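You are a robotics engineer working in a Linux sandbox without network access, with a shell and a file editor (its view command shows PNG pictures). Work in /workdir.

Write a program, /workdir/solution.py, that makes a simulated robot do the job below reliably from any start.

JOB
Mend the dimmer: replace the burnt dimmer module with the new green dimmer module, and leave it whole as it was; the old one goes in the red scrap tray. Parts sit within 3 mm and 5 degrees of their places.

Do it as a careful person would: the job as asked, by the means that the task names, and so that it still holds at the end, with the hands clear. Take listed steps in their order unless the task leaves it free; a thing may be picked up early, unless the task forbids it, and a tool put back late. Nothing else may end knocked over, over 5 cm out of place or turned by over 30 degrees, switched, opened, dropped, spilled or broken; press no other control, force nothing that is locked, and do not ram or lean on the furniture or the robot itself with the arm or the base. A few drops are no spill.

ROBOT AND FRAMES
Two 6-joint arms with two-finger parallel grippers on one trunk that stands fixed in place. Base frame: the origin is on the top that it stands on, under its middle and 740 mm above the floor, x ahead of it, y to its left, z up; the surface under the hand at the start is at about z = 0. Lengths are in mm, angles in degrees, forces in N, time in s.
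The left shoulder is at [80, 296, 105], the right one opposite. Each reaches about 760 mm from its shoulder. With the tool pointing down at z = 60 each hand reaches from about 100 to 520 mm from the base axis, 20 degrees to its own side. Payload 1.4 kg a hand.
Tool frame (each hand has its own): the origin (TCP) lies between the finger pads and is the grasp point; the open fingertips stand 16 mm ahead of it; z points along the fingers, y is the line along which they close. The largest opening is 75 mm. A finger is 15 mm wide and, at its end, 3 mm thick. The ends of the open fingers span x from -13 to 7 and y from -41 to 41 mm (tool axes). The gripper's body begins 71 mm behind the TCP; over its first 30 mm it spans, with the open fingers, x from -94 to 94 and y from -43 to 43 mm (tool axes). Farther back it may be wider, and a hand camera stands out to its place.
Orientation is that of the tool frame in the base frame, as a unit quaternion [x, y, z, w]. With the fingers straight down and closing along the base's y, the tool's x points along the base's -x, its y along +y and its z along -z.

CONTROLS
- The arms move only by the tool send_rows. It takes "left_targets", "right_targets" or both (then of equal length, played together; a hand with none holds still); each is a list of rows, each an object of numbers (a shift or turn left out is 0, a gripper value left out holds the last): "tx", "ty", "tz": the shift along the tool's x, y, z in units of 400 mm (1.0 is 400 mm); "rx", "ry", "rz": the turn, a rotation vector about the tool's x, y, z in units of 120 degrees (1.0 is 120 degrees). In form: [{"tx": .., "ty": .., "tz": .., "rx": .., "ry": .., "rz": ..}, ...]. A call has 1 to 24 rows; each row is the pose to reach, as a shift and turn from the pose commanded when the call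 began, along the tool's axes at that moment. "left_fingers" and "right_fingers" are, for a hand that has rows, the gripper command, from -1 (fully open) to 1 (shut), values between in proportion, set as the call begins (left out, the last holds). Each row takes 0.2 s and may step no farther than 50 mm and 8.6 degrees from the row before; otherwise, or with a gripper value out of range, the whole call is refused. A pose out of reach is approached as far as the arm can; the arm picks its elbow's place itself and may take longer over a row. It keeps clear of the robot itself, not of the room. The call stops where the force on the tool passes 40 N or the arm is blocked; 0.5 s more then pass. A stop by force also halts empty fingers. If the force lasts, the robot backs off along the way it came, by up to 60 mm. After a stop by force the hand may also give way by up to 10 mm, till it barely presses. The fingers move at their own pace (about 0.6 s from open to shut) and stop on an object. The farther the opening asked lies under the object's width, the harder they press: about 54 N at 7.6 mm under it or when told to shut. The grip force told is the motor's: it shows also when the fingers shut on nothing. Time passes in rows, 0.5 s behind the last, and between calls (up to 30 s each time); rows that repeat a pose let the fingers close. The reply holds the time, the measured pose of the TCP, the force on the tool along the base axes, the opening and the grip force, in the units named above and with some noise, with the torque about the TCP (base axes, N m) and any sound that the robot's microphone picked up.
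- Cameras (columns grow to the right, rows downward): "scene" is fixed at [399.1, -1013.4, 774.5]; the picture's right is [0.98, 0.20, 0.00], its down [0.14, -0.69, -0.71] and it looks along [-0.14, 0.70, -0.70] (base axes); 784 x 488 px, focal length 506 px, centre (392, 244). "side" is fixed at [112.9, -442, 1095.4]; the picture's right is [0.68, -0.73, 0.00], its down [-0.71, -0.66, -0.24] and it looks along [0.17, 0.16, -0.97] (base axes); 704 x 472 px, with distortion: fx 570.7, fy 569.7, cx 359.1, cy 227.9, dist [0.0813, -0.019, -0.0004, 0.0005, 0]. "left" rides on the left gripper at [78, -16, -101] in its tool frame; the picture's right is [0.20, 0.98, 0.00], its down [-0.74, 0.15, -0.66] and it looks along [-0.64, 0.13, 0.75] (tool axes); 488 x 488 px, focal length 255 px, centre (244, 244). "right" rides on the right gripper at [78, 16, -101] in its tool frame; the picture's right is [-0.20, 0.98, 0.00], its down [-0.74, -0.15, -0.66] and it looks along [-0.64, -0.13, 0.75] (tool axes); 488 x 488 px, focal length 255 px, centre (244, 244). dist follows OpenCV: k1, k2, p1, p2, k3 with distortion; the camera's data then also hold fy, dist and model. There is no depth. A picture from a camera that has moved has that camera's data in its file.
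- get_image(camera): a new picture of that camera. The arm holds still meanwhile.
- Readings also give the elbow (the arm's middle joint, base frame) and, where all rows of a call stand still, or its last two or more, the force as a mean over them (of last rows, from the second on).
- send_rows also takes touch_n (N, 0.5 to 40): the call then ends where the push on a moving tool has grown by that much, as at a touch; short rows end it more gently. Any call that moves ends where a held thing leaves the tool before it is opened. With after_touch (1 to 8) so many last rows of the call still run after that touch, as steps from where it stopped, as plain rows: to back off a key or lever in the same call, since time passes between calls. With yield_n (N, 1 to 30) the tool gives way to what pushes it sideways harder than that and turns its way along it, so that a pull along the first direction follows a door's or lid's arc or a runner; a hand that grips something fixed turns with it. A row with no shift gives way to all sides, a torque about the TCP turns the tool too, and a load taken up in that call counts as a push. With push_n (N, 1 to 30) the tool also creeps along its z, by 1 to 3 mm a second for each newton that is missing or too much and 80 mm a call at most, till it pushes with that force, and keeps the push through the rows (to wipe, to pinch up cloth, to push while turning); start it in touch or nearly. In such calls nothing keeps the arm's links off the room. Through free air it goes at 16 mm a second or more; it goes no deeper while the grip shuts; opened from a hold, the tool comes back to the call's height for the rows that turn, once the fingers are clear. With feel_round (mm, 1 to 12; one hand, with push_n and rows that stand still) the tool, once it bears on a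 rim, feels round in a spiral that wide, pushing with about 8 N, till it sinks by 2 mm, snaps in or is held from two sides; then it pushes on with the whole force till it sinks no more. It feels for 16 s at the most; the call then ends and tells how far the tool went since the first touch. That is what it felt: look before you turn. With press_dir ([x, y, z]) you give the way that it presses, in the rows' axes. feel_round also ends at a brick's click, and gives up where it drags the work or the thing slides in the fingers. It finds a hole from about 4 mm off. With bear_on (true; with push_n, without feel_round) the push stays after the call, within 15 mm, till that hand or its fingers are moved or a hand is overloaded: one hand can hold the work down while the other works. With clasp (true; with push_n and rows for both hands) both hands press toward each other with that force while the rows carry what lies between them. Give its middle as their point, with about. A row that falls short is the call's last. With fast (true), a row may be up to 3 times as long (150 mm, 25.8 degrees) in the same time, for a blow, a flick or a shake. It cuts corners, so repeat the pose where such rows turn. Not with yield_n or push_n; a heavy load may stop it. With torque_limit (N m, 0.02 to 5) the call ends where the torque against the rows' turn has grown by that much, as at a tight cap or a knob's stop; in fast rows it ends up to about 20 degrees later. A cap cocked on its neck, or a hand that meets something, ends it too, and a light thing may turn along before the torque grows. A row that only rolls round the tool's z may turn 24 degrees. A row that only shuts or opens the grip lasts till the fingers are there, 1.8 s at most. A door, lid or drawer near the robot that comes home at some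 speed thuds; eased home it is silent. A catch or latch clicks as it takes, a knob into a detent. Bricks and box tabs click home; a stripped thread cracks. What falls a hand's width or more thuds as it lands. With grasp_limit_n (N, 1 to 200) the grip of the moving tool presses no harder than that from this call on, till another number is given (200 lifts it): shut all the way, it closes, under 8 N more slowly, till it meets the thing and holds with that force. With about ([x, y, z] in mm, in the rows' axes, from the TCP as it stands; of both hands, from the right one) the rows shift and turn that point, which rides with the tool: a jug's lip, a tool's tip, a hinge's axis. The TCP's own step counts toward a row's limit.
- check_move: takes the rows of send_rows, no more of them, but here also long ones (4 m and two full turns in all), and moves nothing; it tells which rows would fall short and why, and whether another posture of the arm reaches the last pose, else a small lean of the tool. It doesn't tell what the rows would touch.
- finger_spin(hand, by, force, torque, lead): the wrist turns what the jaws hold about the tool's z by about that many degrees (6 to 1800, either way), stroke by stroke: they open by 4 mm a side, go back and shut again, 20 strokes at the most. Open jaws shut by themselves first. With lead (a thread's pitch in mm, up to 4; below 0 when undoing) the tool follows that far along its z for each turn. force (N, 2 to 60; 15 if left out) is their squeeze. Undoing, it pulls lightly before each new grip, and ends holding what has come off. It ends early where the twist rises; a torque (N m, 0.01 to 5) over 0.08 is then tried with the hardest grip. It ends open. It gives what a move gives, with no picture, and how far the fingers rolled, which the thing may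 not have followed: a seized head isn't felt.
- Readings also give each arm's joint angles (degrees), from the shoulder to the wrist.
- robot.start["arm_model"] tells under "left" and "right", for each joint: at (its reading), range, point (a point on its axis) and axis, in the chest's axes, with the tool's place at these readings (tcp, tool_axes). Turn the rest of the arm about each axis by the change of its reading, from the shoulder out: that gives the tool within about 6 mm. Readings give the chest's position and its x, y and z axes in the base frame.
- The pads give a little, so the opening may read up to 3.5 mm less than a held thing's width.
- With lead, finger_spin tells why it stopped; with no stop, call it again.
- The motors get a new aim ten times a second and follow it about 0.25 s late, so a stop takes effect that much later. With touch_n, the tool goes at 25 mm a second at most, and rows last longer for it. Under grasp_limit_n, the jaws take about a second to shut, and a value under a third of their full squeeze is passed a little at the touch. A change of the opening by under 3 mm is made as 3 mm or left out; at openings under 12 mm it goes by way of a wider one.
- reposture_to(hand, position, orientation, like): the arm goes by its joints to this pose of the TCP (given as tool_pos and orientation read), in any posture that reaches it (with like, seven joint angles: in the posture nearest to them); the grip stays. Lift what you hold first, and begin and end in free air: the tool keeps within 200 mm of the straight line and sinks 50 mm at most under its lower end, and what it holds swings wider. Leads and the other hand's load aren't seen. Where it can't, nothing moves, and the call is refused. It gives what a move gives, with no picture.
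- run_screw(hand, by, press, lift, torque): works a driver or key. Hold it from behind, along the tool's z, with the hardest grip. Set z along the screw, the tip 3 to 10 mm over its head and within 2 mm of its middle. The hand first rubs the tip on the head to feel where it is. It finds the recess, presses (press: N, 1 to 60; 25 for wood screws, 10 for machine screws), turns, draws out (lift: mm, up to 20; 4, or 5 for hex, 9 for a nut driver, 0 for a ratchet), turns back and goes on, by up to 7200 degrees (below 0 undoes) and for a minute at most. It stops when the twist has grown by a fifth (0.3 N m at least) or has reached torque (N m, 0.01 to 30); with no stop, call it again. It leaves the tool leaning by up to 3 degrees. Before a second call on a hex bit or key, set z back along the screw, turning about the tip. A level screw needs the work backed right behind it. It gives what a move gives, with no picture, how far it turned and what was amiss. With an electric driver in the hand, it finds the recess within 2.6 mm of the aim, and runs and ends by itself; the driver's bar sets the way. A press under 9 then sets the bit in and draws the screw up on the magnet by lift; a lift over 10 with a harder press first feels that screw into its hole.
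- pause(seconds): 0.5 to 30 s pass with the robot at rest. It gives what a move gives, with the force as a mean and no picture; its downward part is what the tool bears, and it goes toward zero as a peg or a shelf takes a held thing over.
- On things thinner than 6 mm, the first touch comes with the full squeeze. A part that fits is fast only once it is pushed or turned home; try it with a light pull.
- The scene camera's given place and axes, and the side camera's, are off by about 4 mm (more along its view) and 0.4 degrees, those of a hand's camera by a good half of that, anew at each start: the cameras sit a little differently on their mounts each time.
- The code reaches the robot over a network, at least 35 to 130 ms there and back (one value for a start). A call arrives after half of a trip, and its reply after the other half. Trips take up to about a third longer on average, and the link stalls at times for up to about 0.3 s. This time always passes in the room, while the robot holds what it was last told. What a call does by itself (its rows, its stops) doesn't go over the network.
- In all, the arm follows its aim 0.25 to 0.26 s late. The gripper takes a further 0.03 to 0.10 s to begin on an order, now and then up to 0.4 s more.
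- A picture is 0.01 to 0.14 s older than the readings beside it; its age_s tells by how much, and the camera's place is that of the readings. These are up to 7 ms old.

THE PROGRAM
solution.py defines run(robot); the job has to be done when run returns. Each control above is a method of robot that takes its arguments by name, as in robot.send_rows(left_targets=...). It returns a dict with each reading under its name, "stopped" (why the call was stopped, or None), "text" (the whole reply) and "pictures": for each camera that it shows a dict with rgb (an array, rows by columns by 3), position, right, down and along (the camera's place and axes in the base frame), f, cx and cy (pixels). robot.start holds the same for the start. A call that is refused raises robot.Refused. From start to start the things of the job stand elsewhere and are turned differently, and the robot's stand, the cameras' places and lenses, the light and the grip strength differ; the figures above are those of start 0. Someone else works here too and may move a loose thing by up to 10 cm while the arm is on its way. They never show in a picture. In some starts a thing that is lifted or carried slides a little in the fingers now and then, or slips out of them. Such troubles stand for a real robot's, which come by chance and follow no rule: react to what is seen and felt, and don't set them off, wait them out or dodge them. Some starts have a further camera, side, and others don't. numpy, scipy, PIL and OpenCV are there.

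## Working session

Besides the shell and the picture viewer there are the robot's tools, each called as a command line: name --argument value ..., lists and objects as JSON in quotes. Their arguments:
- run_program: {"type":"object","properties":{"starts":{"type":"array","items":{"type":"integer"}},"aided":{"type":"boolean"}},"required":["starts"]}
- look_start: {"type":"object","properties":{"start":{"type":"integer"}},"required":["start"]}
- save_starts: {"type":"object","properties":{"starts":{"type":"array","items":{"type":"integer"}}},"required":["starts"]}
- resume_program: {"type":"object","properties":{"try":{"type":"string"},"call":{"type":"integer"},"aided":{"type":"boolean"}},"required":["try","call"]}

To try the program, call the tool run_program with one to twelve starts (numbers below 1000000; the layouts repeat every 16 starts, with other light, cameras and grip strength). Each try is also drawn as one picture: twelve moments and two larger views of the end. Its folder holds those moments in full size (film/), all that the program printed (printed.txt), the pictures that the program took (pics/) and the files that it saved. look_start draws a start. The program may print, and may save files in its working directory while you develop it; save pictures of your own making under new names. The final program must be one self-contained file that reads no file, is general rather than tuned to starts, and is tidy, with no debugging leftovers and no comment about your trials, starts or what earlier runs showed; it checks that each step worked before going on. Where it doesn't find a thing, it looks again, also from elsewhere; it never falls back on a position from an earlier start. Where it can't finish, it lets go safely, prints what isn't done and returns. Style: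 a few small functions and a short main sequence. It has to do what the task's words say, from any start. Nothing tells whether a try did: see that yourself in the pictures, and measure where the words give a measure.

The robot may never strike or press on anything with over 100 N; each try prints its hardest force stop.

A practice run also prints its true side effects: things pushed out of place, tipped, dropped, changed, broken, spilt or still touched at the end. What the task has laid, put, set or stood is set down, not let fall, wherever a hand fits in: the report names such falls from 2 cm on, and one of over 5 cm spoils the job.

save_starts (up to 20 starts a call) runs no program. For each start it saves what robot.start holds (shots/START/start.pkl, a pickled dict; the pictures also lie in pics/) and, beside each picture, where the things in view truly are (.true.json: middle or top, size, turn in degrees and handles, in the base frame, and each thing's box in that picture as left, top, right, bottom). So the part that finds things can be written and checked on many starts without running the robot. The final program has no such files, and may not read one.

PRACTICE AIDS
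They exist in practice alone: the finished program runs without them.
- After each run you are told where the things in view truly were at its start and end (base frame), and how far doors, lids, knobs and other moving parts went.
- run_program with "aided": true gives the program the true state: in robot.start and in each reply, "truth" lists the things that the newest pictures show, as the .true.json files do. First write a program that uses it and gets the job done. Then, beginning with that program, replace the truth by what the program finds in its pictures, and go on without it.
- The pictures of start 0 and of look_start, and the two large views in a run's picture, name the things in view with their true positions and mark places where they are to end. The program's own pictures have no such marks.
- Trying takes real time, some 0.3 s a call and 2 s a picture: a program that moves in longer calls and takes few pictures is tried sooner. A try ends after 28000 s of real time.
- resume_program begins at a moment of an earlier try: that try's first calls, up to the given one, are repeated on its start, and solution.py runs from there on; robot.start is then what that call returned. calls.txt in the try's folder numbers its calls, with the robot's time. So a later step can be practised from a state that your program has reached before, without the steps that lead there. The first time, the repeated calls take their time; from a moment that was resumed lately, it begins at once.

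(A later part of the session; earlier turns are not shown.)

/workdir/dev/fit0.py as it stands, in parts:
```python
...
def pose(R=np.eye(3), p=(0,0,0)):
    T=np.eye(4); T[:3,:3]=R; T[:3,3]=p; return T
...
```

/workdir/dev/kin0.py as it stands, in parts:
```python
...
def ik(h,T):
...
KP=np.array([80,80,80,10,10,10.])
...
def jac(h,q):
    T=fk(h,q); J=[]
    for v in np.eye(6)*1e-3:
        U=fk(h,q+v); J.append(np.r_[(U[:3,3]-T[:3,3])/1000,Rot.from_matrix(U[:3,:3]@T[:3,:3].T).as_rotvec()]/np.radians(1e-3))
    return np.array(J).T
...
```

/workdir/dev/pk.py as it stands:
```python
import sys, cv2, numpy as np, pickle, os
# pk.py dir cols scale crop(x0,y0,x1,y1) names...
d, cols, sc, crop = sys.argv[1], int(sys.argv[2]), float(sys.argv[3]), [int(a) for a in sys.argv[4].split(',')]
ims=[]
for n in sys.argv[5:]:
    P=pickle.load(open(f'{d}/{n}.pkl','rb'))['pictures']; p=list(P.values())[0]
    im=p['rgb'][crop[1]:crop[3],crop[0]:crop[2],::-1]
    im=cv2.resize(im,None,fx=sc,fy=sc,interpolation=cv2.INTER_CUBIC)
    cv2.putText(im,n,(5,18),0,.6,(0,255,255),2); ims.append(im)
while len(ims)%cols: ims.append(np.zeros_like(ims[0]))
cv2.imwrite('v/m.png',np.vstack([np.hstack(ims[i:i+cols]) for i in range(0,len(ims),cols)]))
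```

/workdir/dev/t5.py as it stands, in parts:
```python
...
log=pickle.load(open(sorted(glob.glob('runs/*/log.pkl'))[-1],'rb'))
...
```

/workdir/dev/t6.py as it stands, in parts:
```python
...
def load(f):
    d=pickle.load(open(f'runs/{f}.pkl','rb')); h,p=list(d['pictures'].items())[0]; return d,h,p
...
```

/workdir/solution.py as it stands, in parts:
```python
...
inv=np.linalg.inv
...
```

View /workdir/v/m.png

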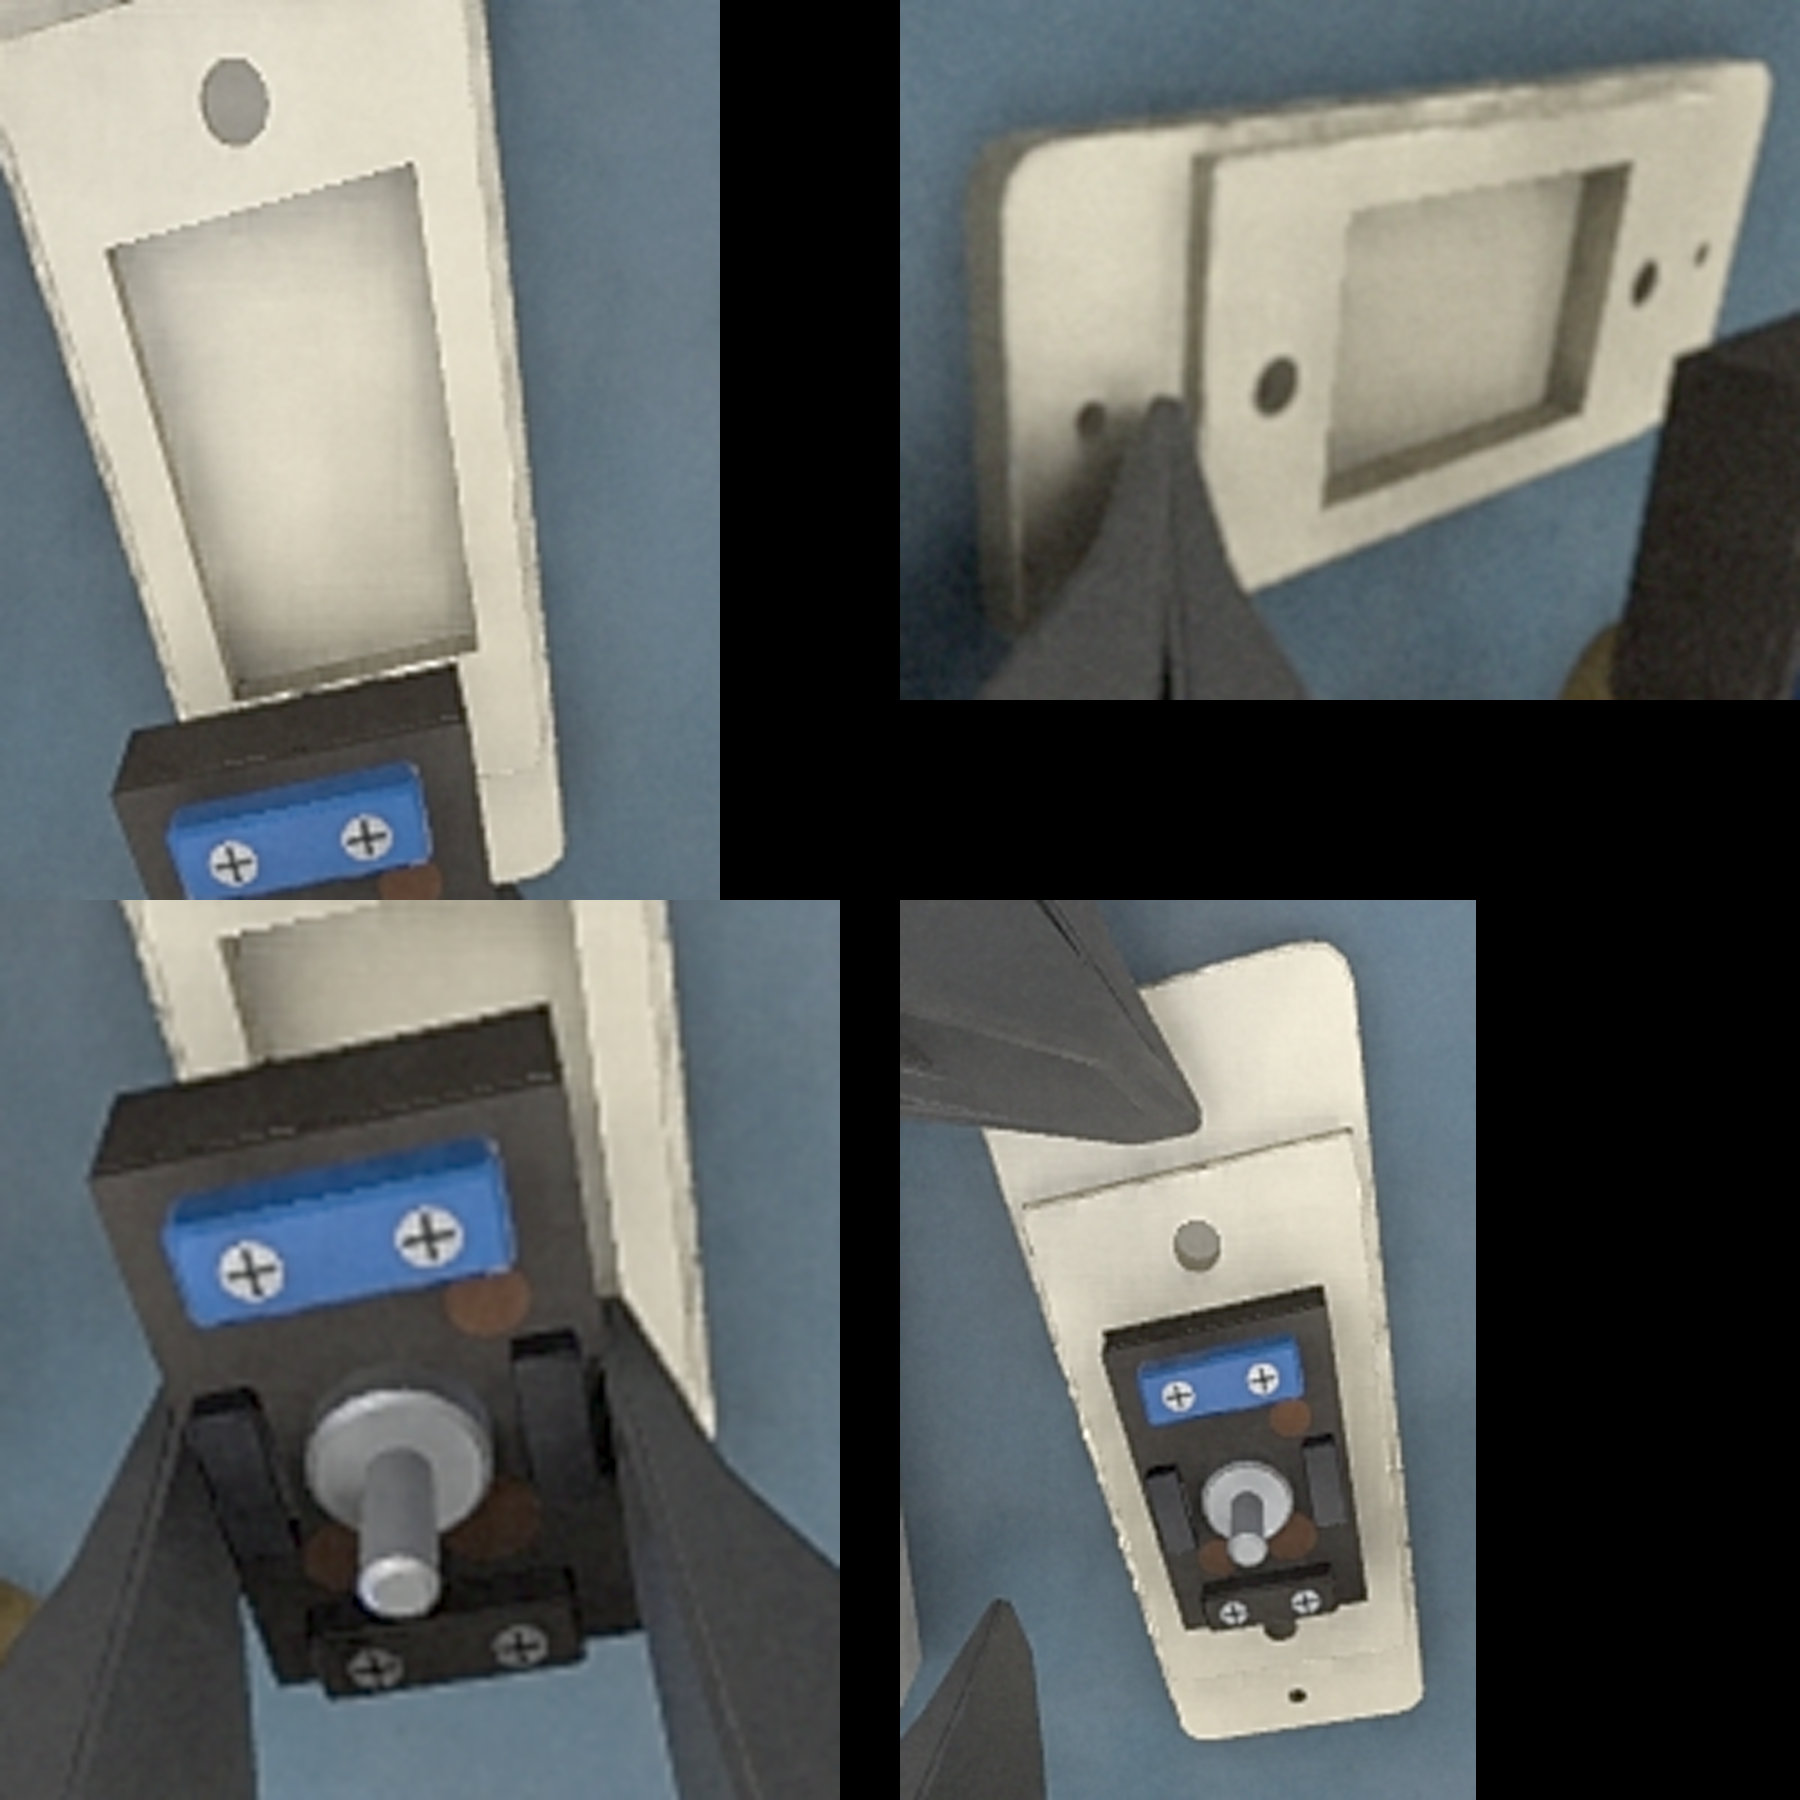

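```bash
cd /workdir; cat dev/t5.py; python - <<'EOF'
import pickle,numpy as np
np.set_printoptions(precision=2,suppress=True,linewidth=170)
exec(open('dev/xlib.py').read()); exec(open('dev/fit0.py').read()); exec(open('dev/kin0.py').read())
L=pickle.load(open('runs/013_start5/log.pkl','rb'))
for tag,q,r in L:
    T=pose(Rot.from_quat(r['left_orientation']).as_matrix(),r['left_tool_pos']); qm=ik('left',T)[0]
    W=np.r_[r['left_force'],r['left_torque']]
    print(tag,q-L[0][1],qm-L[0][1],qm-q,np.degrees(jac('left',qm).T@W/KP))
EOF
```

```text
import sys,pickle,glob; sys.path.insert(0,'dev')
from fit0 import *
exec(open('dev/kin0.py').read())
np.set_printoptions(precision=2, suppress=True, linewidth=200)
log=pickle.load(open(sorted(glob.glob('runs/*/log.pkl'))[-1],'rb'))
q0=None
for tag,qc,r in log:
    M=pose(Rot.from_quat(r['left_orientation']).as_matrix(),r['left_tool_pos'])
    q=ik('left',M)[0]
    if q0 is None: q0=q
    print(tag,'q',q-q0,'dq',q-qc,'dp',(M[:3,3]-fk('left',qc)[:3,3]).round(1))
go [0. 0. 0. 0. 0. 0.] [ 0.12  0.99 -0.46  0.32 -0.59  0.27] [ 0.12  0.99 -0.46  0.32 -0.59  0.27] [0.05 0.12 0.29 1.4  0.35 0.42]
ramp [ 0.12  0.12 -0.12  0.3   0.3   0.3 ] [ 0.4   0.96 -0.42  0.26 -0.43  0.21] [ 0.28  0.84 -0.3  -0.04 -0.73 -0.09] [ 0.04 -0.25 -0.9  -5.06 -0.21 -0.37]
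ramp [ 0.24  0.24 -0.24  0.6   0.6   0.6 ] [ 0.17  0.88 -0.34  0.23 -0.02  0.32] [-0.07  0.64 -0.1  -0.37 -0.62 -0.28] [-0.   -0.05 -0.32 -2.08 -0.21 -0.34]
ramp [ 0.36  0.36 -0.36  0.9   0.9   0.9 ] [ 0.27  0.92 -0.37  0.54  0.33  0.42] [-0.09  0.56 -0.01 -0.36 -0.57 -0.48] [ 0.09  0.   -0.12 -1.02  0.01 -0.01]
ramp [ 0.48  0.48 -0.48  1.2   1.2   1.2 ] [ 0.44  0.88 -0.29  0.54  0.69  0.83] [-0.04  0.4   0.19 -0.66 -0.51 -0.37] [-0.08 -0.03 -0.21 -1.64 -0.34 -0.44]
ramp [ 0.6  0.6 -0.6  1.5  1.5  1.5] [ 0.45  1.   -0.48  1.28  0.74  1.3 ] [-0.15  0.4   0.12 -0.22 -0.76 -0.2 ] [-0.03  0.34  0.5   1.45 -0.22  0.08]
ramp [ 0.72  0.72 -0.72  1.8   1.8   1.8 ] [ 0.48  0.93 -0.34  1.17  1.15  1.33] [-0.24  0.21  0.38 -0.63 -0.65 -0.47] [-0.06  0.02 -0.03 -0.45 -0.39 -0.01]
ramp [ 0.84  0.84 -0.84  2.1   2.1   2.1 ] [ 0.66  0.96 -0.54  1.96  1.61  1.61] [-0.18  0.12  0.3  -0.14 -0.49 -0.49] [-0.04  0.4   0.56  1.31 -0.4  -0.21]
ramp [ 0.96  0.96 -0.96  2.4   2.4   2.4 ] [ 0.85  0.9  -0.44  1.76  1.57  1.8 ] [-0.11 -0.06  0.52 -0.64 -0.83 -0.6 ] [-0.1  -0.05 -0.25 -1.61 -0.65 -0.33]
ramp [ 0.84  0.84 -0.84  2.1   2.1   2.1 ] [ 0.7   0.86 -0.47  1.83  1.57  1.76] [-0.14  0.02  0.37 -0.27 -0.53 -0.34] [-0.01  0.09 -0.09 -1.29 -0.25 -0.  ]
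ramp [ 0.72  0.72 -0.72  1.8   1.8   1.8 ] [ 0.6   0.9  -0.52  1.84  1.56  1.77] [-0.12  0.18  0.2   0.04 -0.24 -0.03] [-0.12  0.07  0.04 -0.38 -0.64 -0.01]
ramp [ 0.6  0.6 -0.6  1.5  1.5  1.5] [ 0.56  0.96 -0.53  1.74  1.46  1.73] [-0.04  0.36  0.07  0.24 -0.04  0.23] [-0.01  0.23  0.49  2.36  0.14  0.25]
ramp [ 0.48  0.48 -0.48  1.2   1.2   1.2 ] [ 0.5   1.   -0.64  1.71  1.51  1.34] [ 0.02  0.52 -0.16  0.51  0.31  0.14] [-0.15 -0.02 -0.18 -0.96 -0.42 -0.18]
ramp [ 0.36  0.36 -0.36  0.9   0.9   0.9 ] [ 0.51  0.89 -0.55  1.63  1.3   1.24] [ 0.15  0.53 -0.19  0.73  0.4   0.34] [-0.02  0.09  0.22  0.92  0.08  0.37]
ramp [ 0.24  0.24 -0.24  0.6   0.6   0.6 ] [ 0.47  0.87 -0.54  1.13  1.3   0.85] [ 0.23  0.63 -0.3   0.53  0.7   0.25] [ 0.18  0.12 -0.06 -1.23  0.85  0.06]
ramp [ 0.12  0.12 -0.12  0.3   0.3   0.3 ] [ 0.38  0.88 -0.53  1.05  0.94  0.88] [ 0.26  0.76 -0.41  0.75  0.64  0.58] [0.09 0.06 0.05 0.15 0.64 0.23]
ramp [ 0.  0.  0.  0. -0.  0.] [ 0.38  0.89 -0.57  0.56  0.44  0.66] [ 0.38  0.89 -0.57  0.56  0.44  0.66] [ 0.08 -0.04 -0.28 -1.67  0.5   0.03]
ramp [-0.12 -0.12  0.12 -0.3  -0.3  -0.3 ] [ 0.11  0.89 -0.57  0.56  0.44  0.39] [ 0.23  1.01 -0.69  0.86  0.74  0.69] [ 0.09 -0.22 -0.4  -1.33  0.72  0.11]
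ramp [-0.24 -0.24  0.24 -0.6  -0.6  -0.6 ] [ 0.16  0.8  -0.39 -0.25 -0.21 -0.03] [ 0.4   1.04 -0.63  0.35  0.39  0.57] [ 0.18  0.   -0.39 -2.86  0.75  0.07]
ramp [-0.36 -0.36  0.36 -0.9  -0.9  -0.9 ] [-0.11  0.73 -0.31 -0.38 -0.16 -0.3 ] [ 0.25  1.09 -0.67  0.52  0.74  0.6 ] [ 0.14 -0.13 -0.45 -2.41  0.75  0.17]
ramp [-0.48 -0.48  0.48 -1.2  -1.2  -1.2 ] [-0.16  0.7  -0.17 -0.59 -0.36 -0.71] [ 0.32  1.18 -0.65  0.61  0.84  0.49] [ 0.05 -0.01 -0.18 -1.29  0.64  0.23]
ramp [-0.6 -0.6  0.6 -1.5 -1.5 -1.5] [-0.27  0.51 -0.05 -1.01 -0.75 -1.05] [ 0.33  1.11 -0.65  0.49  0.75  0.45] [-0.07 -0.09 -0.44 -2.56 -0.16 -0.01]
ramp [-0.72 -0.72  0.72 -1.8  -1.8  -1.8 ] [-0.41  0.46  0.02 -1.09 -1.1  -1.53] [ 0.31  1.18 -0.7   0.71  0.7   0.27] [ 0.14 -0.   -0.17 -1.37  0.83  0.53]
ramp [-0.6 -0.6  0.6 -1.5 -1.5 -1.5] [-0.34  0.2   0.29 -1.21 -1.04 -1.46] [ 0.26  0.8  -0.31  0.29  0.46  0.04] [ 0.03 -0.03 -0.39 -2.6   0.44  0.1 ]
ramp [-0.48 -0.48  0.48 -1.2  -1.2  -1.2 ] [-0.29  0.36  0.13 -1.05 -1.   -1.3 ] [ 0.19  0.84 -0.35  0.15  0.2  -0.1 ] [ 0.16 -0.04 -0.23 -1.47  0.31 -0.38]
ramp [-0.36 -0.36  0.36 -0.9  -0.9  -0.9 ] [-0.24  0.29  0.2  -1.15 -0.95 -1.24] [ 0.12  0.65 -0.16 -0.25 -0.05 -0.34] [ 0.05  0.01 -0.13 -0.95  0.07 -0.16]
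ramp [-0.24 -0.24  0.24 -0.6  -0.6  -0.6 ] [-0.25  0.3   0.21 -0.95 -0.8  -1.02] [-0.01  0.54 -0.03 -0.35 -0.2  -0.42] [-0.1   0.18  0.14 -0.14 -0.57 -0.3 ]
ramp [-0.12 -0.12  0.12 -0.3  -0.3  -0.3 ] [-0.13  0.17  0.38 -0.99 -0.8  -0.79] [-0.01  0.29  0.26 -0.69 -0.5  -0.49] [-0.18  0.01  0.16  1.28 -1.   -0.26]
ramp [ 0.  0.  0.  0. -0.  0.] [-0.08  0.24  0.22 -0.43 -0.41 -0.5 ] [-0.08  0.24  0.22 -0.43 -0.41 -0.5 ] [-0.16 -0.13 -0.56 -3.37 -0.93 -0.67]
ramp [ 0.12  0.12 -0.12  0.3   0.3   0.3 ] [-0.03  0.3   0.21 -0.22 -0.42  0.01] [-0.15  0.18  0.33 -0.52 -0.72 -0.29] [-0.1   0.13  0.28  1.05 -0.4  -0.08]
ramp [ 0.24  0.24 -0.24  0.6   0.6   0.6 ] [0.05 0.34 0.12 0.2  0.03 0.21] [-0.19  0.1   0.36 -0.4  -0.57 -0.39] [ 0.07  0.01  0.06  0.25  0.02 -0.08]
ramp [ 0.36  0.36 -0.36  0.9   0.9   0.9 ] [0.31 0.36 0.06 0.25 0.03 0.48] [-0.05  0.    0.42 -0.65 -0.87 -0.42] [-0.09  0.03  0.1   0.54 -0.42 -0.13]
ramp [ 0.48  0.48 -0.48  1.2   1.2   1.2 ] [0.44 0.3  0.11 0.47 0.44 0.95] [-0.04 -0.18  0.59 -0.73 -0.76 -0.25] [-0.09  0.16  0.2   0.3  -0.45 -0.32]
ramp [ 0.6  0.6 -0.6  1.5  1.5  1.5] [0.52 0.39 0.06 0.75 0.8  1.24] [-0.08 -0.21  0.66 -0.75 -0.7  -0.26] [-0.01  0.08  0.34  1.94 -0.45 -0.21]
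ramp [ 0.72  0.72 -0.72  1.8   1.8   1.8 ] [ 0.55  0.35 -0.02  1.01  1.11  1.52] [-0.17 -0.37  0.7  -0.79 -0.69 -0.28] [0.06 0.04 0.39 2.51 0.09 0.03]
ramp [ 0.84  0.84 -0.84  2.1   2.1   2.1 ] [ 0.66  0.3  -0.06  1.31  1.52  1.84] [-0.18 -0.54  0.78 -0.79 -0.58 -0.26] [-0.13  0.41  0.88  3.63 -0.42  0.22]
ramp [ 0.96  0.96 -0.96  2.4   2.4   2.4 ] [ 0.81  0.69 -0.43  1.9   1.99  2.11] [-0.15 -0.27  0.53 -0.5  -0.41 -0.29] [ 0.04  0.28  0.92  4.79 -0.26 -0.06]
rand [ 1.    0.92 -0.77  2.43  2.24  2.51] [ 0.78  0.57 -0.41  1.9   2.04  2.09] [-0.21 -0.35  0.36 -0.54 -0.2  -0.42] [-0.15  0.04  0.25  1.46 -0.73 -0.09]
rand [ 1.35  1.24 -1.17  2.02  2.21  2.41] [ 1.25  0.69 -0.49  1.81  1.95  2.31] [-0.1  -0.56  0.68 -0.21 -0.27 -0.1 ] [-0.08  0.18  0.58  3.29 -0.37 -0.04]
rand [ 0.26  0.89 -1.33  2.18  2.24  2.31] [ 0.64  0.72 -0.88  1.86  1.83  2.29] [ 0.38 -0.17  0.45 -0.32 -0.4  -0.01] [0.07 0.2  0.57 2.86 0.53 0.18]
rand [ 1.08  1.27 -1.    2.81  2.2   2.51] [ 0.84  0.9  -0.81  2.33  1.99  2.36] [-0.24 -0.37  0.19 -0.48 -0.21 -0.14] [-0.03  0.21  0.85  4.55 -0.21  0.04]
rand [ 1.23  0.99 -1.18  2.12  2.26  2.47] [ 0.83  0.98 -0.89  2.17  2.19  2.35] [-0.4  -0.01  0.29  0.05 -0.07 -0.12] [0.1  0.06 0.31 1.84 0.52 0.28]
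rand [ 0.66  0.9  -1.01  2.56  2.46  2.51] [ 0.58  0.89 -0.84  2.21  2.19  2.33] [-0.07 -0.    0.17 -0.35 -0.28 -0.18] [ 0.06 -0.08 -0.    0.58 -0.13 -0.09]
rand [ 0.76  0.92 -0.72  2.85  2.02  2.85] [ 0.76  0.98 -0.94  2.48  1.94  2.53] [-0.    0.06 -0.22 -0.37 -0.08 -0.32] [ 0.07  0.06  0.23  0.92  0.35 -0.19]
rand [ 1.36  1.19 -0.88  2.31  2.84  2.99] [ 0.99  1.05 -1.02  2.27  2.31  2.74] [-0.37 -0.15 -0.14 -0.03 -0.53 -0.25] [-0.07 -0.21 -0.33 -0.9  -0.57 -0.39]
rand [ 1.5   1.35 -0.85  2.04  2.4   2.6 ] [ 1.01  0.96 -0.91  2.2   2.2   2.65] [-0.49 -0.39 -0.05  0.16 -0.2   0.05] [-0.12 -0.05  0.06  0.72 -0.74 -0.02]
rand [ 0.57  1.08 -0.83  2.61  2.04  2.2 ] [ 0.68  0.98 -0.95  2.44  2.09  2.42] [ 0.1  -0.1  -0.12 -0.17  0.04  0.22] [ 0.01  0.05  0.26  1.52 -0.13  0.16]
rand [ 0.83  0.61 -0.44  2.25  2.5   2.32] [ 0.71  0.96 -0.94  2.4   2.24  2.45] [-0.12  0.35 -0.5   0.15 -0.25  0.13] [ 0.01 -0.1  -0.36 -2.09 -0.2  -0.09]
rand [ 1.44  1.36 -0.77  1.74  2.42  2.61] [ 1.3   1.01 -0.92  2.27  2.16  2.48] [-0.13 -0.35 -0.15  0.54 -0.26 -0.12] [-0.06  0.01  0.11  0.88 -0.22 -0.03]
dith [ 1.26  0.77 -0.41  2.    2.2   2.68] [ 1.28  0.95 -0.34  2.05  2.26  2.79] [0.02 0.18 0.07 0.04 0.06 0.11] [0.2  0.13 0.29 1.57 0.96 0.37]
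dith [ 0.97  1.56 -0.9   2.21  2.29  2.07] [ 1.1   1.3  -0.79  2.06  2.29  2.02] [ 0.12 -0.26  0.12 -0.15  0.01 -0.05] [-0.03  0.01  0.06  0.52 -0.16 -0.13]
dith [ 0.58  1.15 -0.79  2.79  2.17  2.91] [ 0.67  1.49 -0.64  2.84  2.26  3.11] [0.1  0.34 0.14 0.05 0.09 0.2 ] [-0.03  0.19  0.29  0.91  0.29  0.19]
dith [ 0.87  1.43 -1.09  2.18  2.47  2.71] [ 1.01  1.5  -1.33  1.87  2.31  2.89] [ 0.13  0.07 -0.24 -0.3  -0.16  0.18] [-0.01  0.24  0.46  1.74 -0.02  0.01]
dith [ 1.01  0.78 -1.36  1.98  2.55  2.7 ] [ 1.06  1.37 -1.56  2.33  2.51  2.8 ] [ 0.05  0.59 -0.2   0.35 -0.04  0.1 ] [0.1  0.12 0.28 1.37 0.61 0.38]
dith [ 0.91  0.64 -0.7   2.02  2.19  2.59] [ 1.21  1.1  -1.12  2.37  2.16  2.73] [ 0.3   0.46 -0.42  0.35 -0.03  0.14] [-0.04 -0.35 -0.95 -4.68 -0.05 -0.11]
dith [ 0.28  1.08 -1.13  2.43  2.38  2.46] [ 0.5   1.12 -0.94  2.5   2.24  2.48] [ 0.21  0.05  0.19  0.07 -0.14  0.02] [-0.06 -0.02 -0.28 -2.06 -0.07 -0.19]
dith [ 1.17  0.73 -0.53  2.62  2.65  2.75] [ 1.29  1.14 -0.64  3.02  2.48  2.89] [ 0.12  0.41 -0.11  0.4  -0.18  0.14] [ 0.08  0.16  0.14 -0.06  0.54  0.08]
dith [ 1.2   1.21 -0.94  1.97  2.36  2.17] [ 1.28  1.16 -0.88  1.93  2.36  2.32] [ 0.08 -0.06  0.06 -0.04 -0.    0.16] [ 0.04  0.03  0.03  0.25  0.21 -0.02]
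dith [ 0.53  1.04 -1.13  2.09  2.09  2.48] [ 0.71  1.15 -1.1   2.06  2.15  2.71] [ 0.18  0.12  0.03 -0.04  0.06  0.23] [-0.08 -0.06 -0.03  0.03 -0.48 -0.02]
dith [ 1.07  1.36 -0.96  2.71  2.82  2.75] [ 1.25  1.3  -0.98  2.85  2.78  2.98] [ 0.18 -0.06 -0.02  0.14 -0.04  0.23] [-0.09  0.05 -0.08 -0.7  -0.47 -0.33]
dith [ 0.25  1.33 -0.86  2.53  2.51  2.51] [ 0.3   1.26 -0.59  2.43  2.54  2.49] [ 0.05 -0.07  0.27 -0.1   0.03 -0.02] [ 0.08 -0.04  0.06  0.74  0.16 -0.12]
```

```bash
mkdir -p /workdir/src; cd /workdir; cat > src/a_geom.py <<'EOF'
"""Mend the dimmer: knob and cover off, burnt module to the tray, new module in, cover and knob on."""
import cv2
import numpy as np
from numpy.linalg import inv, norm
from scipy.spatial.transform import Rotation


class Trouble(Exception):
    """A step did not work."""


# ---------------------------------------------------------------- poses (4 x 4, mm and degrees)

def pose(R, p):
    R, p = np.asarray(R, float), np.asarray(p, float)
    T = np.zeros(np.broadcast_shapes(R.shape[:-2], p.shape[:-1]) + (4, 4))
    T[..., :3, :3], T[..., :3, 3], T[..., 3, 3] = R, p, 1
    return T


def turn(axes, *angles):
    angles = np.stack(np.broadcast_arrays(*angles), -1).astype(float)
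    R = Rotation.from_euler(axes, angles.reshape(-1, len(axes)), degrees=True).as_matrix()
    return pose(R.reshape(angles.shape[:-1] + (3, 3)), (0, 0, 0))


def shift(x=0, y=0, z=0):
    return pose(np.eye(3), np.stack(np.broadcast_arrays(x, y, z), -1))


def flat(x, y, yaw, z=0):
    return shift(x, y, z) @ turn('Z', yaw)


def apply(T, points):
    return points @ np.swapaxes(T[..., :3, :3], -1, -2) + T[..., None, :3, 3]


def twist(v):
    return pose(Rotation.from_rotvec(v[3:], degrees=True).as_matrix(), v[:3])


def untwist(T):
    return np.r_[T[:3, 3], Rotation.from_matrix(T[:3, :3]).as_rotvec(degrees=True)]


def heading(T):
    return np.degrees(np.arctan2(T[..., 1, 0], T[..., 0, 0]))


DOWN, HALF = turn('Y', 180), turn('Z', 180)
EOF
cat > src/b_arm.py <<'EOF'


# ---------------------------------------------------------------- the arms

UPPER, FORE, WRIST, BEND = 264, 252.25, 74, 13.76
REACH = np.array([44, 0, 166.3])
LIMITS = np.array([[-150, 150], [-88, 118], [15, 175], [-88, 88], [-88, 88], [-118, 118]])
STIFF = np.array([80, 80, 80, 10, 10, 10.])
STICK = np.array([.22, .75, .7, .65, .72, .45])


def links(side, q):
    """Shoulder, elbow, wrist joint and wrist centre, and the tool's pose, at joint angles q."""
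    q = np.asarray(q, float)
    pitch = np.radians([q[..., 1], q[..., 1] + q[..., 2] - BEND, q[..., 1:4].sum(-1)])
    out = np.r_[[0 * q[..., 0]], (np.sin(pitch).T * [UPPER, FORE, WRIST]).T].cumsum(0) + 20
    up = np.r_[[0 * q[..., 0]], (np.cos(pitch).T * [UPPER, FORE, WRIST]).T].cumsum(0) + 105
    swing = np.radians(q[..., 0])
    joints = np.stack([60 + out * np.cos(swing), 300 * side + out * np.sin(swing), up], -1)
    R = turn('ZYX', q[..., 0], q[..., 1:4].sum(-1), -q[..., 4]) @ turn('Z', q[..., 5])
    return joints, pose(R[..., :3, :3], joints[3] + R[..., :3, :3] @ REACH)


def fk(side, q):
    return links(side, q)[1]


def ik(side, T):
    """Joint angles for tool poses; out of reach, the elbow reads as straight."""
    x, y, z = np.moveaxis(T[..., :3, 3] - T[..., :3, :3] @ REACH - (60, 300 * side, 105), -1, 0)
    swing = np.degrees(np.arctan2(y, x))
    R = (turn('Z', -swing) @ T)[..., :3, :3]
    pitch = np.arctan2(R[..., 0, 2], R[..., 2, 2]) % (2 * np.pi)
    out, up = np.hypot(x, y) - 20 - WRIST * np.sin(pitch), z - WRIST * np.cos(pitch)
    bend = np.arccos(np.clip((out ** 2 + up ** 2 - UPPER ** 2 - FORE ** 2) / (2 * UPPER * FORE), -1, 1))
    lift = np.arctan2(out, up) - np.arctan2(FORE * np.sin(bend), UPPER + FORE * np.cos(bend))
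    q = np.degrees([lift, bend, pitch - lift - bend, np.arcsin(R[..., 1, 2].clip(-1, 1)),
                    np.arctan2(R[..., 1, 0], R[..., 1, 1])])
    return np.stack([swing, *q], -1) + [0, 0, BEND, -BEND, 0, 0]


def slack(q):
    return np.minimum(q - LIMITS[:, 0], LIMITS[:, 1] - q).min(-1)


def jacobian(side, q):
    T = fk(side, q + np.r_[np.zeros((1, 6)), np.eye(6) * 1e-3])
    spin = Rotation.from_matrix(T[1:, :3, :3] @ T[0, :3, :3].T).as_rotvec()
    return np.c_[(T[1:, :3, 3] - T[0, :3, 3]) / 1000, spin].T / np.radians(1e-3)


class Arm:
    def __init__(self, robot, name):
        self.robot, self.name, self.side = robot, name, 1 if name == 'left' else -1
        self.read(robot.start)
        self.aim = self.pose
        self.lag = np.array([-STICK, STICK])

    def read(self, reply):
        self.reply = reply
        R = Rotation.from_quat(reply[self.name + '_orientation']).as_matrix()
        self.pose = pose(R, reply[self.name + '_tool_pos'])
        self.q = ik(self.side, self.pose)
        self.width = reply[self.name + '_gripper_width']
        self.force = np.array(reply[self.name + '_force'])

    def sync(self):
        """Command the present pose outright, so that the commanded pose is known from here on."""
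        self.aim = self.pose
        self.read(self.robot.reposture_to(hand=self.name, position=self.pose[:3, 3].tolist(),
                                          orientation=Rotation.from_matrix(self.pose[:3, :3]).as_quat().tolist()))

    def send(self, way, opening=None, **options):
        """Command these joint angles, one a row."""
        if opening is not None:
            options[self.name + '_fingers'] = float(1 - 2 * opening / 75)
        way = fk(self.side, way)
        for start in range(0, len(way), 24):
            part = way[start:start + 24]
            rows = [untwist(T) / np.repeat([400, 120], 3) for T in inv(self.aim) @ part]
            rows = [dict(zip(('tx', 'ty', 'tz', 'rx', 'ry', 'rz'), row.tolist())) for row in rows]
            self.read(self.robot.send_rows(**{self.name + '_targets': rows}, **options))
            self.aim = self.pose if self.reply['stopped'] else part[-1]
            if self.reply['stopped']:
                raise Trouble(f"the {self.name} arm was stopped: {self.reply['stopped']}")

    def run(self, way, pace=35, rest=1, **options):
        """Go through these joint angles, by at most pace mm a row."""
        rows = [ik(self.side, self.aim)]
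        for q in way:
            T = fk(self.side, np.linspace(rows[-1], q, 9))
            steps = np.abs([untwist(U) for U in inv(T[:-1]) @ T[1:]])
            count = 8 * max(norm(steps[:, :3], axis=1).max() / pace, norm(steps[:, 3:], axis=1).max() / 7)
            rows += list(np.linspace(rows[-1], q, int(count) + 2)[1:])
        self.send(rows[1:] + rows[-1:] * rest, **options)

    def grip(self, opening, **options):
        self.send([ik(self.side, self.aim)] * 5, opening, **options)

    def step(self, T, pace=6):
        """A short straight move that makes up for the joints' friction."""
        start, goal = self.q, ik(self.side, T)
        way = (goal > start).astype(int)
        share = (abs(goal - start) / .08).clip(0, 1)
        lag = self.lag.mean(0) + share * (self.lag[way, range(6)] - self.lag.mean(0))
        v = untwist(inv(self.pose) @ T)
        count = int(max(norm(v[:3]) / pace, norm(v[3:]) / 3)) + 1
        line = ik(self.side, np.array([self.pose @ twist(v * k / count) for k in range(count + 1)]))
        self.run(line + lag, rest=1)
        moved = (self.q - start) * np.sign(goal - start) > .15
        self.lag[way, range(6)] += .5 * moved * (goal + lag - self.q - self.lag[way, range(6)])

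    def look(self):
        reply = self.robot.get_image(camera=self.name)
        self.seen = reply
        return reply['pictures'][self.name]
EOF
cat > dev/x2.py <<'EOF'


import pickle
np.set_printoptions(precision=2, suppress=True, linewidth=170)
def snap(arm, name, cam=None):
    cam = cam or arm.name
    r = arm.robot.get_image(camera=cam); arm.seen = r
    pickle.dump({**arm.reply, **r}, open(name+'.pkl', 'wb'))
    return r['pictures'][cam]
def true(t, name):
    a = [a for a in t['truth'] if a['name'] == name and 'centre' in a][0]
    return flat(*a['centre'][:2], a['yaw'])
def short(t):
    print('      ', ' | '.join(f"{a['name'].replace('dimmer ','')} {np.array(a['centre'])} y{a['yaw']} t{a['tilt']}" for a in t['truth'] if 'dimmer' in a['name'] and 'centre' in a))
def go(arm, T, **k):
    q = ik(arm.side, T)
    if slack(q) < 0: print('UNREACHABLE', q); return False
    arm.run([q], **k); return True
def say(arm, tag=''):
    extra = [l for l in arm.reply['text'].split('\n') if not l.startswith(('left', 'right', 'clock', 'chest'))]
    print(tag, 't', arm.reply['clock'], 'p', untwist(arm.pose @ DOWN), 'F', arm.force, 'w', arm.width, extra or '')
EOF
cat > dev/e9.py <<'EOF'
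def run(robot):
    R = Arm(robot, 'right'); R.sync(); print('sync', R.q - ik(-1, R.aim))
    M = true(robot.start, 'green dimmer module')
    go(R, M @ shift(0, 0, 110) @ DOWN); print('err', R.q - ik(-1, R.aim)); snap(R, 'g0')
    i = 1
    for yaw, tilt, z in ((0, 0, 60), (50, 0, 60), (90, 0, 60), (140, 0, 60), (90, 20, 60), (50, -25, 50), (0, -25, 50), (0, 20, 60)):
        if go(R, M @ flat(0, 0, yaw, z) @ turn('Y', tilt) @ DOWN):
            print('err', R.q - ik(-1, R.aim)); snap(R, f'g{i}')
        i += 1
    T0 = M @ shift(0, 0, 80) @ DOWN
    go(R, T0)
    rng = np.random.default_rng(0)
    for k in range(5):
        T = shift(*rng.normal(size=3) * 3) @ T0
        for j in range(3):
            R.step(T); print(k, j, untwist(inv(T) @ R.pose))
        for j in range(1, 5):
            U = shift(z=-3 * j) @ T
            R.step(U); print('   down', j, untwist(inv(U) @ R.pose))
        print(R.lag)
EOF
cat src/a_geom.py src/b_arm.py dev/x2.py dev/e9.py > solution.py; python - <<'EOF'
exec(open('/workdir/solution.py').read())
q=np.array([[10,20,90,60,5,30.],[-40,10,100,50,-20,-90]])
print(ik(1,fk(1,q)), ik(-1,fk(-1,q[0])))
print(fk(1,[11.2,3.7,102.5,73.4,.7,11]))
import time;t=time.time()
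for i in range(100): fk(1,q[0])
print((time.time()-t)/100)
EOF
```

```text
[[ 10.  20.  90.  60.   5.  30.]
 [-40.  10. 100.  50. -20. -90.]] [10. 20. 90. 60.  5. 30.]
[[ -1.    -0.     0.   300.8 ]
 [ -0.     1.     0.01 358.31]
 [ -0.     0.01  -1.   117.23]
 [  0.     0.     0.     1.  ]]
8.295774459838867e-05
```

run_program --starts '[12]' --aided true

```text
start 12: the program ran to its end; ended at 69 s after 55 calls; force stops 0; side effects: none; picture: runs/014_start12/film.png
truly, at the start (base frame, mm): dimmer base middle [313.0, -82.0, 6.0], turned -32.0 degrees; green dimmer module middle [258.0, -452.0, 20.0], turned -61.0 degrees; dimmer cover middle [313.0, -82.0, 21.0], turned -32.0 degrees; dimmer knob middle [313.0, -82.0, 43.0], turned -32.0 degrees; red scrap tray top [344.0, 306.0, 4.0], turned -51.0 degrees; scrap tray middle [344.0, 306.0, 15.0], turned -51.0 degrees; masking tape middle [698.0, 290.0, 13.0], turned -6.0 degrees; leaflet middle [591.0, -30.0, 133.0], turned -104.0 degrees; bench bin middle [718.0, 470.0, 30.0], turned -92.0 degrees; bench bin middle [718.0, -530.0, 30.0], turned -88.0 degrees
truly, at the end (base frame, mm): dimmer base middle [313.0, -82.0, 6.0], turned -32.0 degrees; green dimmer module middle [258.0, -452.0, 20.0], turned -61.0 degrees; dimmer cover middle [313.0, -82.0, 21.0], turned -32.0 degrees; dimmer knob middle [313.0, -82.0, 43.0], turned -32.0 degrees; red scrap tray top [344.0, 306.0, 4.0], turned -51.0 degrees; scrap tray middle [344.0, 306.0, 15.0], turned -51.0 degrees; masking tape middle [698.0, 290.0, 13.0], turned -6.0 degrees; leaflet middle [591.0, -30.0, 133.0], turned -104.0 degrees; bench bin middle [718.0, 470.0, 30.0], turned -92.0 degrees
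sync [-0.02 -0.    0.03 -0.03  0.11 -0.02]
err [ 0.41  0.89 -0.46  0.42 -0.39 -0.33]
err [ 0.24 -0.21 -0.78  0.43 -0.48 -0.35]
err [-0.19 -0.13 -0.37  0.19 -0.1   0.63]
err [-0.47  0.79 -0.59  0.45  0.02  0.15]
err [-0.15  0.96 -0.75  0.09 -0.12  0.61]
err [-0.45 -0.4   0.48 -0.74  0.6  -0.49]
err [ 0.4   0.4  -0.33  0.41 -0.45 -0.65]
err [-0.42  0.39 -0.19  0.17  0.75 -0.65]
err [ 0.11 -0.66  0.72 -0.74 -0.36  0.46]
0 0 [ 0.11  0.2  -0.58  0.21  0.14  0.02]
0 1 [ 0.33  0.44 -0.08 -0.26  0.02  0.02]
0 2 [ 0.41 -0.55  0.32  0.33  0.34  0.02]
   down 1 [-0.69  0.21 -0.18 -0.06 -0.1  -0.07]
   down 2 [ 0.12 -1.05  0.52  0.1  -0.06  0.18]
   down 3 [ 1.3  -0.28  0.32 -0.14  0.22 -0.07]
   down 4 [-0.32 -0.26  0.42  0.1  -0.06  0.18]
[[-0.2  -0.78 -0.47 -0.48 -0.49 -0.25]
 [ 0.16  0.59  0.45  0.28  0.48  0.3 ]]
1 0 [-0.6   0.68  0.58 -0.12 -0.2   0.34]
1 1 [-0.84  0.09  0.48 -0.02 -0.26 -0.07]
1 2 [-0.07 -0.06  0.08 -0.26  0.02  0.08]
   down 1 [-0.57  0.01 -0.12 -0.12 -0.2   0.08]
   down 2 [ 1.58  0.06  1.48  0.08  0.35 -0.07]
   down 3 [-0.4   0.33 -0.62 -0.    0.   -0.07]
   down 4 [-1.37  1.05 -0.82 -0.17 -0.3  -0.07]
[[-0.04 -0.76 -0.54 -0.4  -0.51 -0.22]
 [ 0.1   0.54  0.39  0.49  0.31  0.3 ]]
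2 0 [-1.13 -1.55  0.89  0.14 -0.21  0.02]
2 1 [-0.73 -0.42  0.59 -0.22 -0.14 -0.07]
2 2 [-0.24 -0.26 -0.11  0.06  0.1   0.34]
   down 1 [-1.05 -0.25 -0.51 -0.12 -0.2   0.02]
   down 2 [-0.03 -0.03 -1.31 -0.06 -0.1   0.02]
   down 3 [ 0.62 -0.58 -1.21 -0.06 -0.1   0.02]
   down 4 [ 0.61 -0.36 -0.51  0.1  -0.06 -0.07]
[[-0.04 -0.76 -0.56 -0.58 -0.36 -0.16]
 [ 0.23  0.45  0.44  0.58  0.23  0.29]]
3 0 [ 0.61  0.9   0.02 -0.    0.   -0.33]
3 1 [-0.12  0.16  0.12 -0.06 -0.1   0.18]
3 2 [0.29 0.04 0.02 0.06 0.1  0.08]
   down 1 [-0.34  0.15 -0.58 -0.06 -0.1   0.08]
   down 2 [-0.17  0.24 -0.48 -0.06 -0.1   0.08]
   down 3 [-0.28 -0.39  0.12  0.    0.    0.18]
   down 4 [-0.59  0.58 -0.98  0.06  0.1  -0.23]
[[-0.16 -0.74 -0.58 -0.76 -0.36 -0.05]
 [ 0.17  0.32  0.51  0.54  0.23  0.2 ]]
4 0 [-2.37  0.26 -1.14 -0.13 -0.45  0.08]
4 1 [-0.81  0.55 -0.84 -0.06 -0.1  -0.07]
4 2 [-2.06  0.32 -0.84 -0.13 -0.45  0.08]
   down 1 [-1.22  0.67 -1.04 -0.17 -0.3   0.02]
   down 2 [ 0.66 -0.46 -1.04  0.1  -0.06 -0.07]
   down 3 [ 0.19  0.19 -1.04 -0.    0.   -0.07]
   down 4 [-0.36 -0.68 -0.44 -0.06 -0.1   0.08]
[[-0.   -0.74 -0.41 -0.86 -0.28 -0.04]
 [ 0.14  0.36  0.69  0.55  0.23  0.2 ]]
```

```bash
cd /workdir; python dev/pk.py runs/014_start12 3 3 150,60,370,280 g0 g1 g2 g3 g4 g5 g6 g7 g8
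```

```text
(no output)
```

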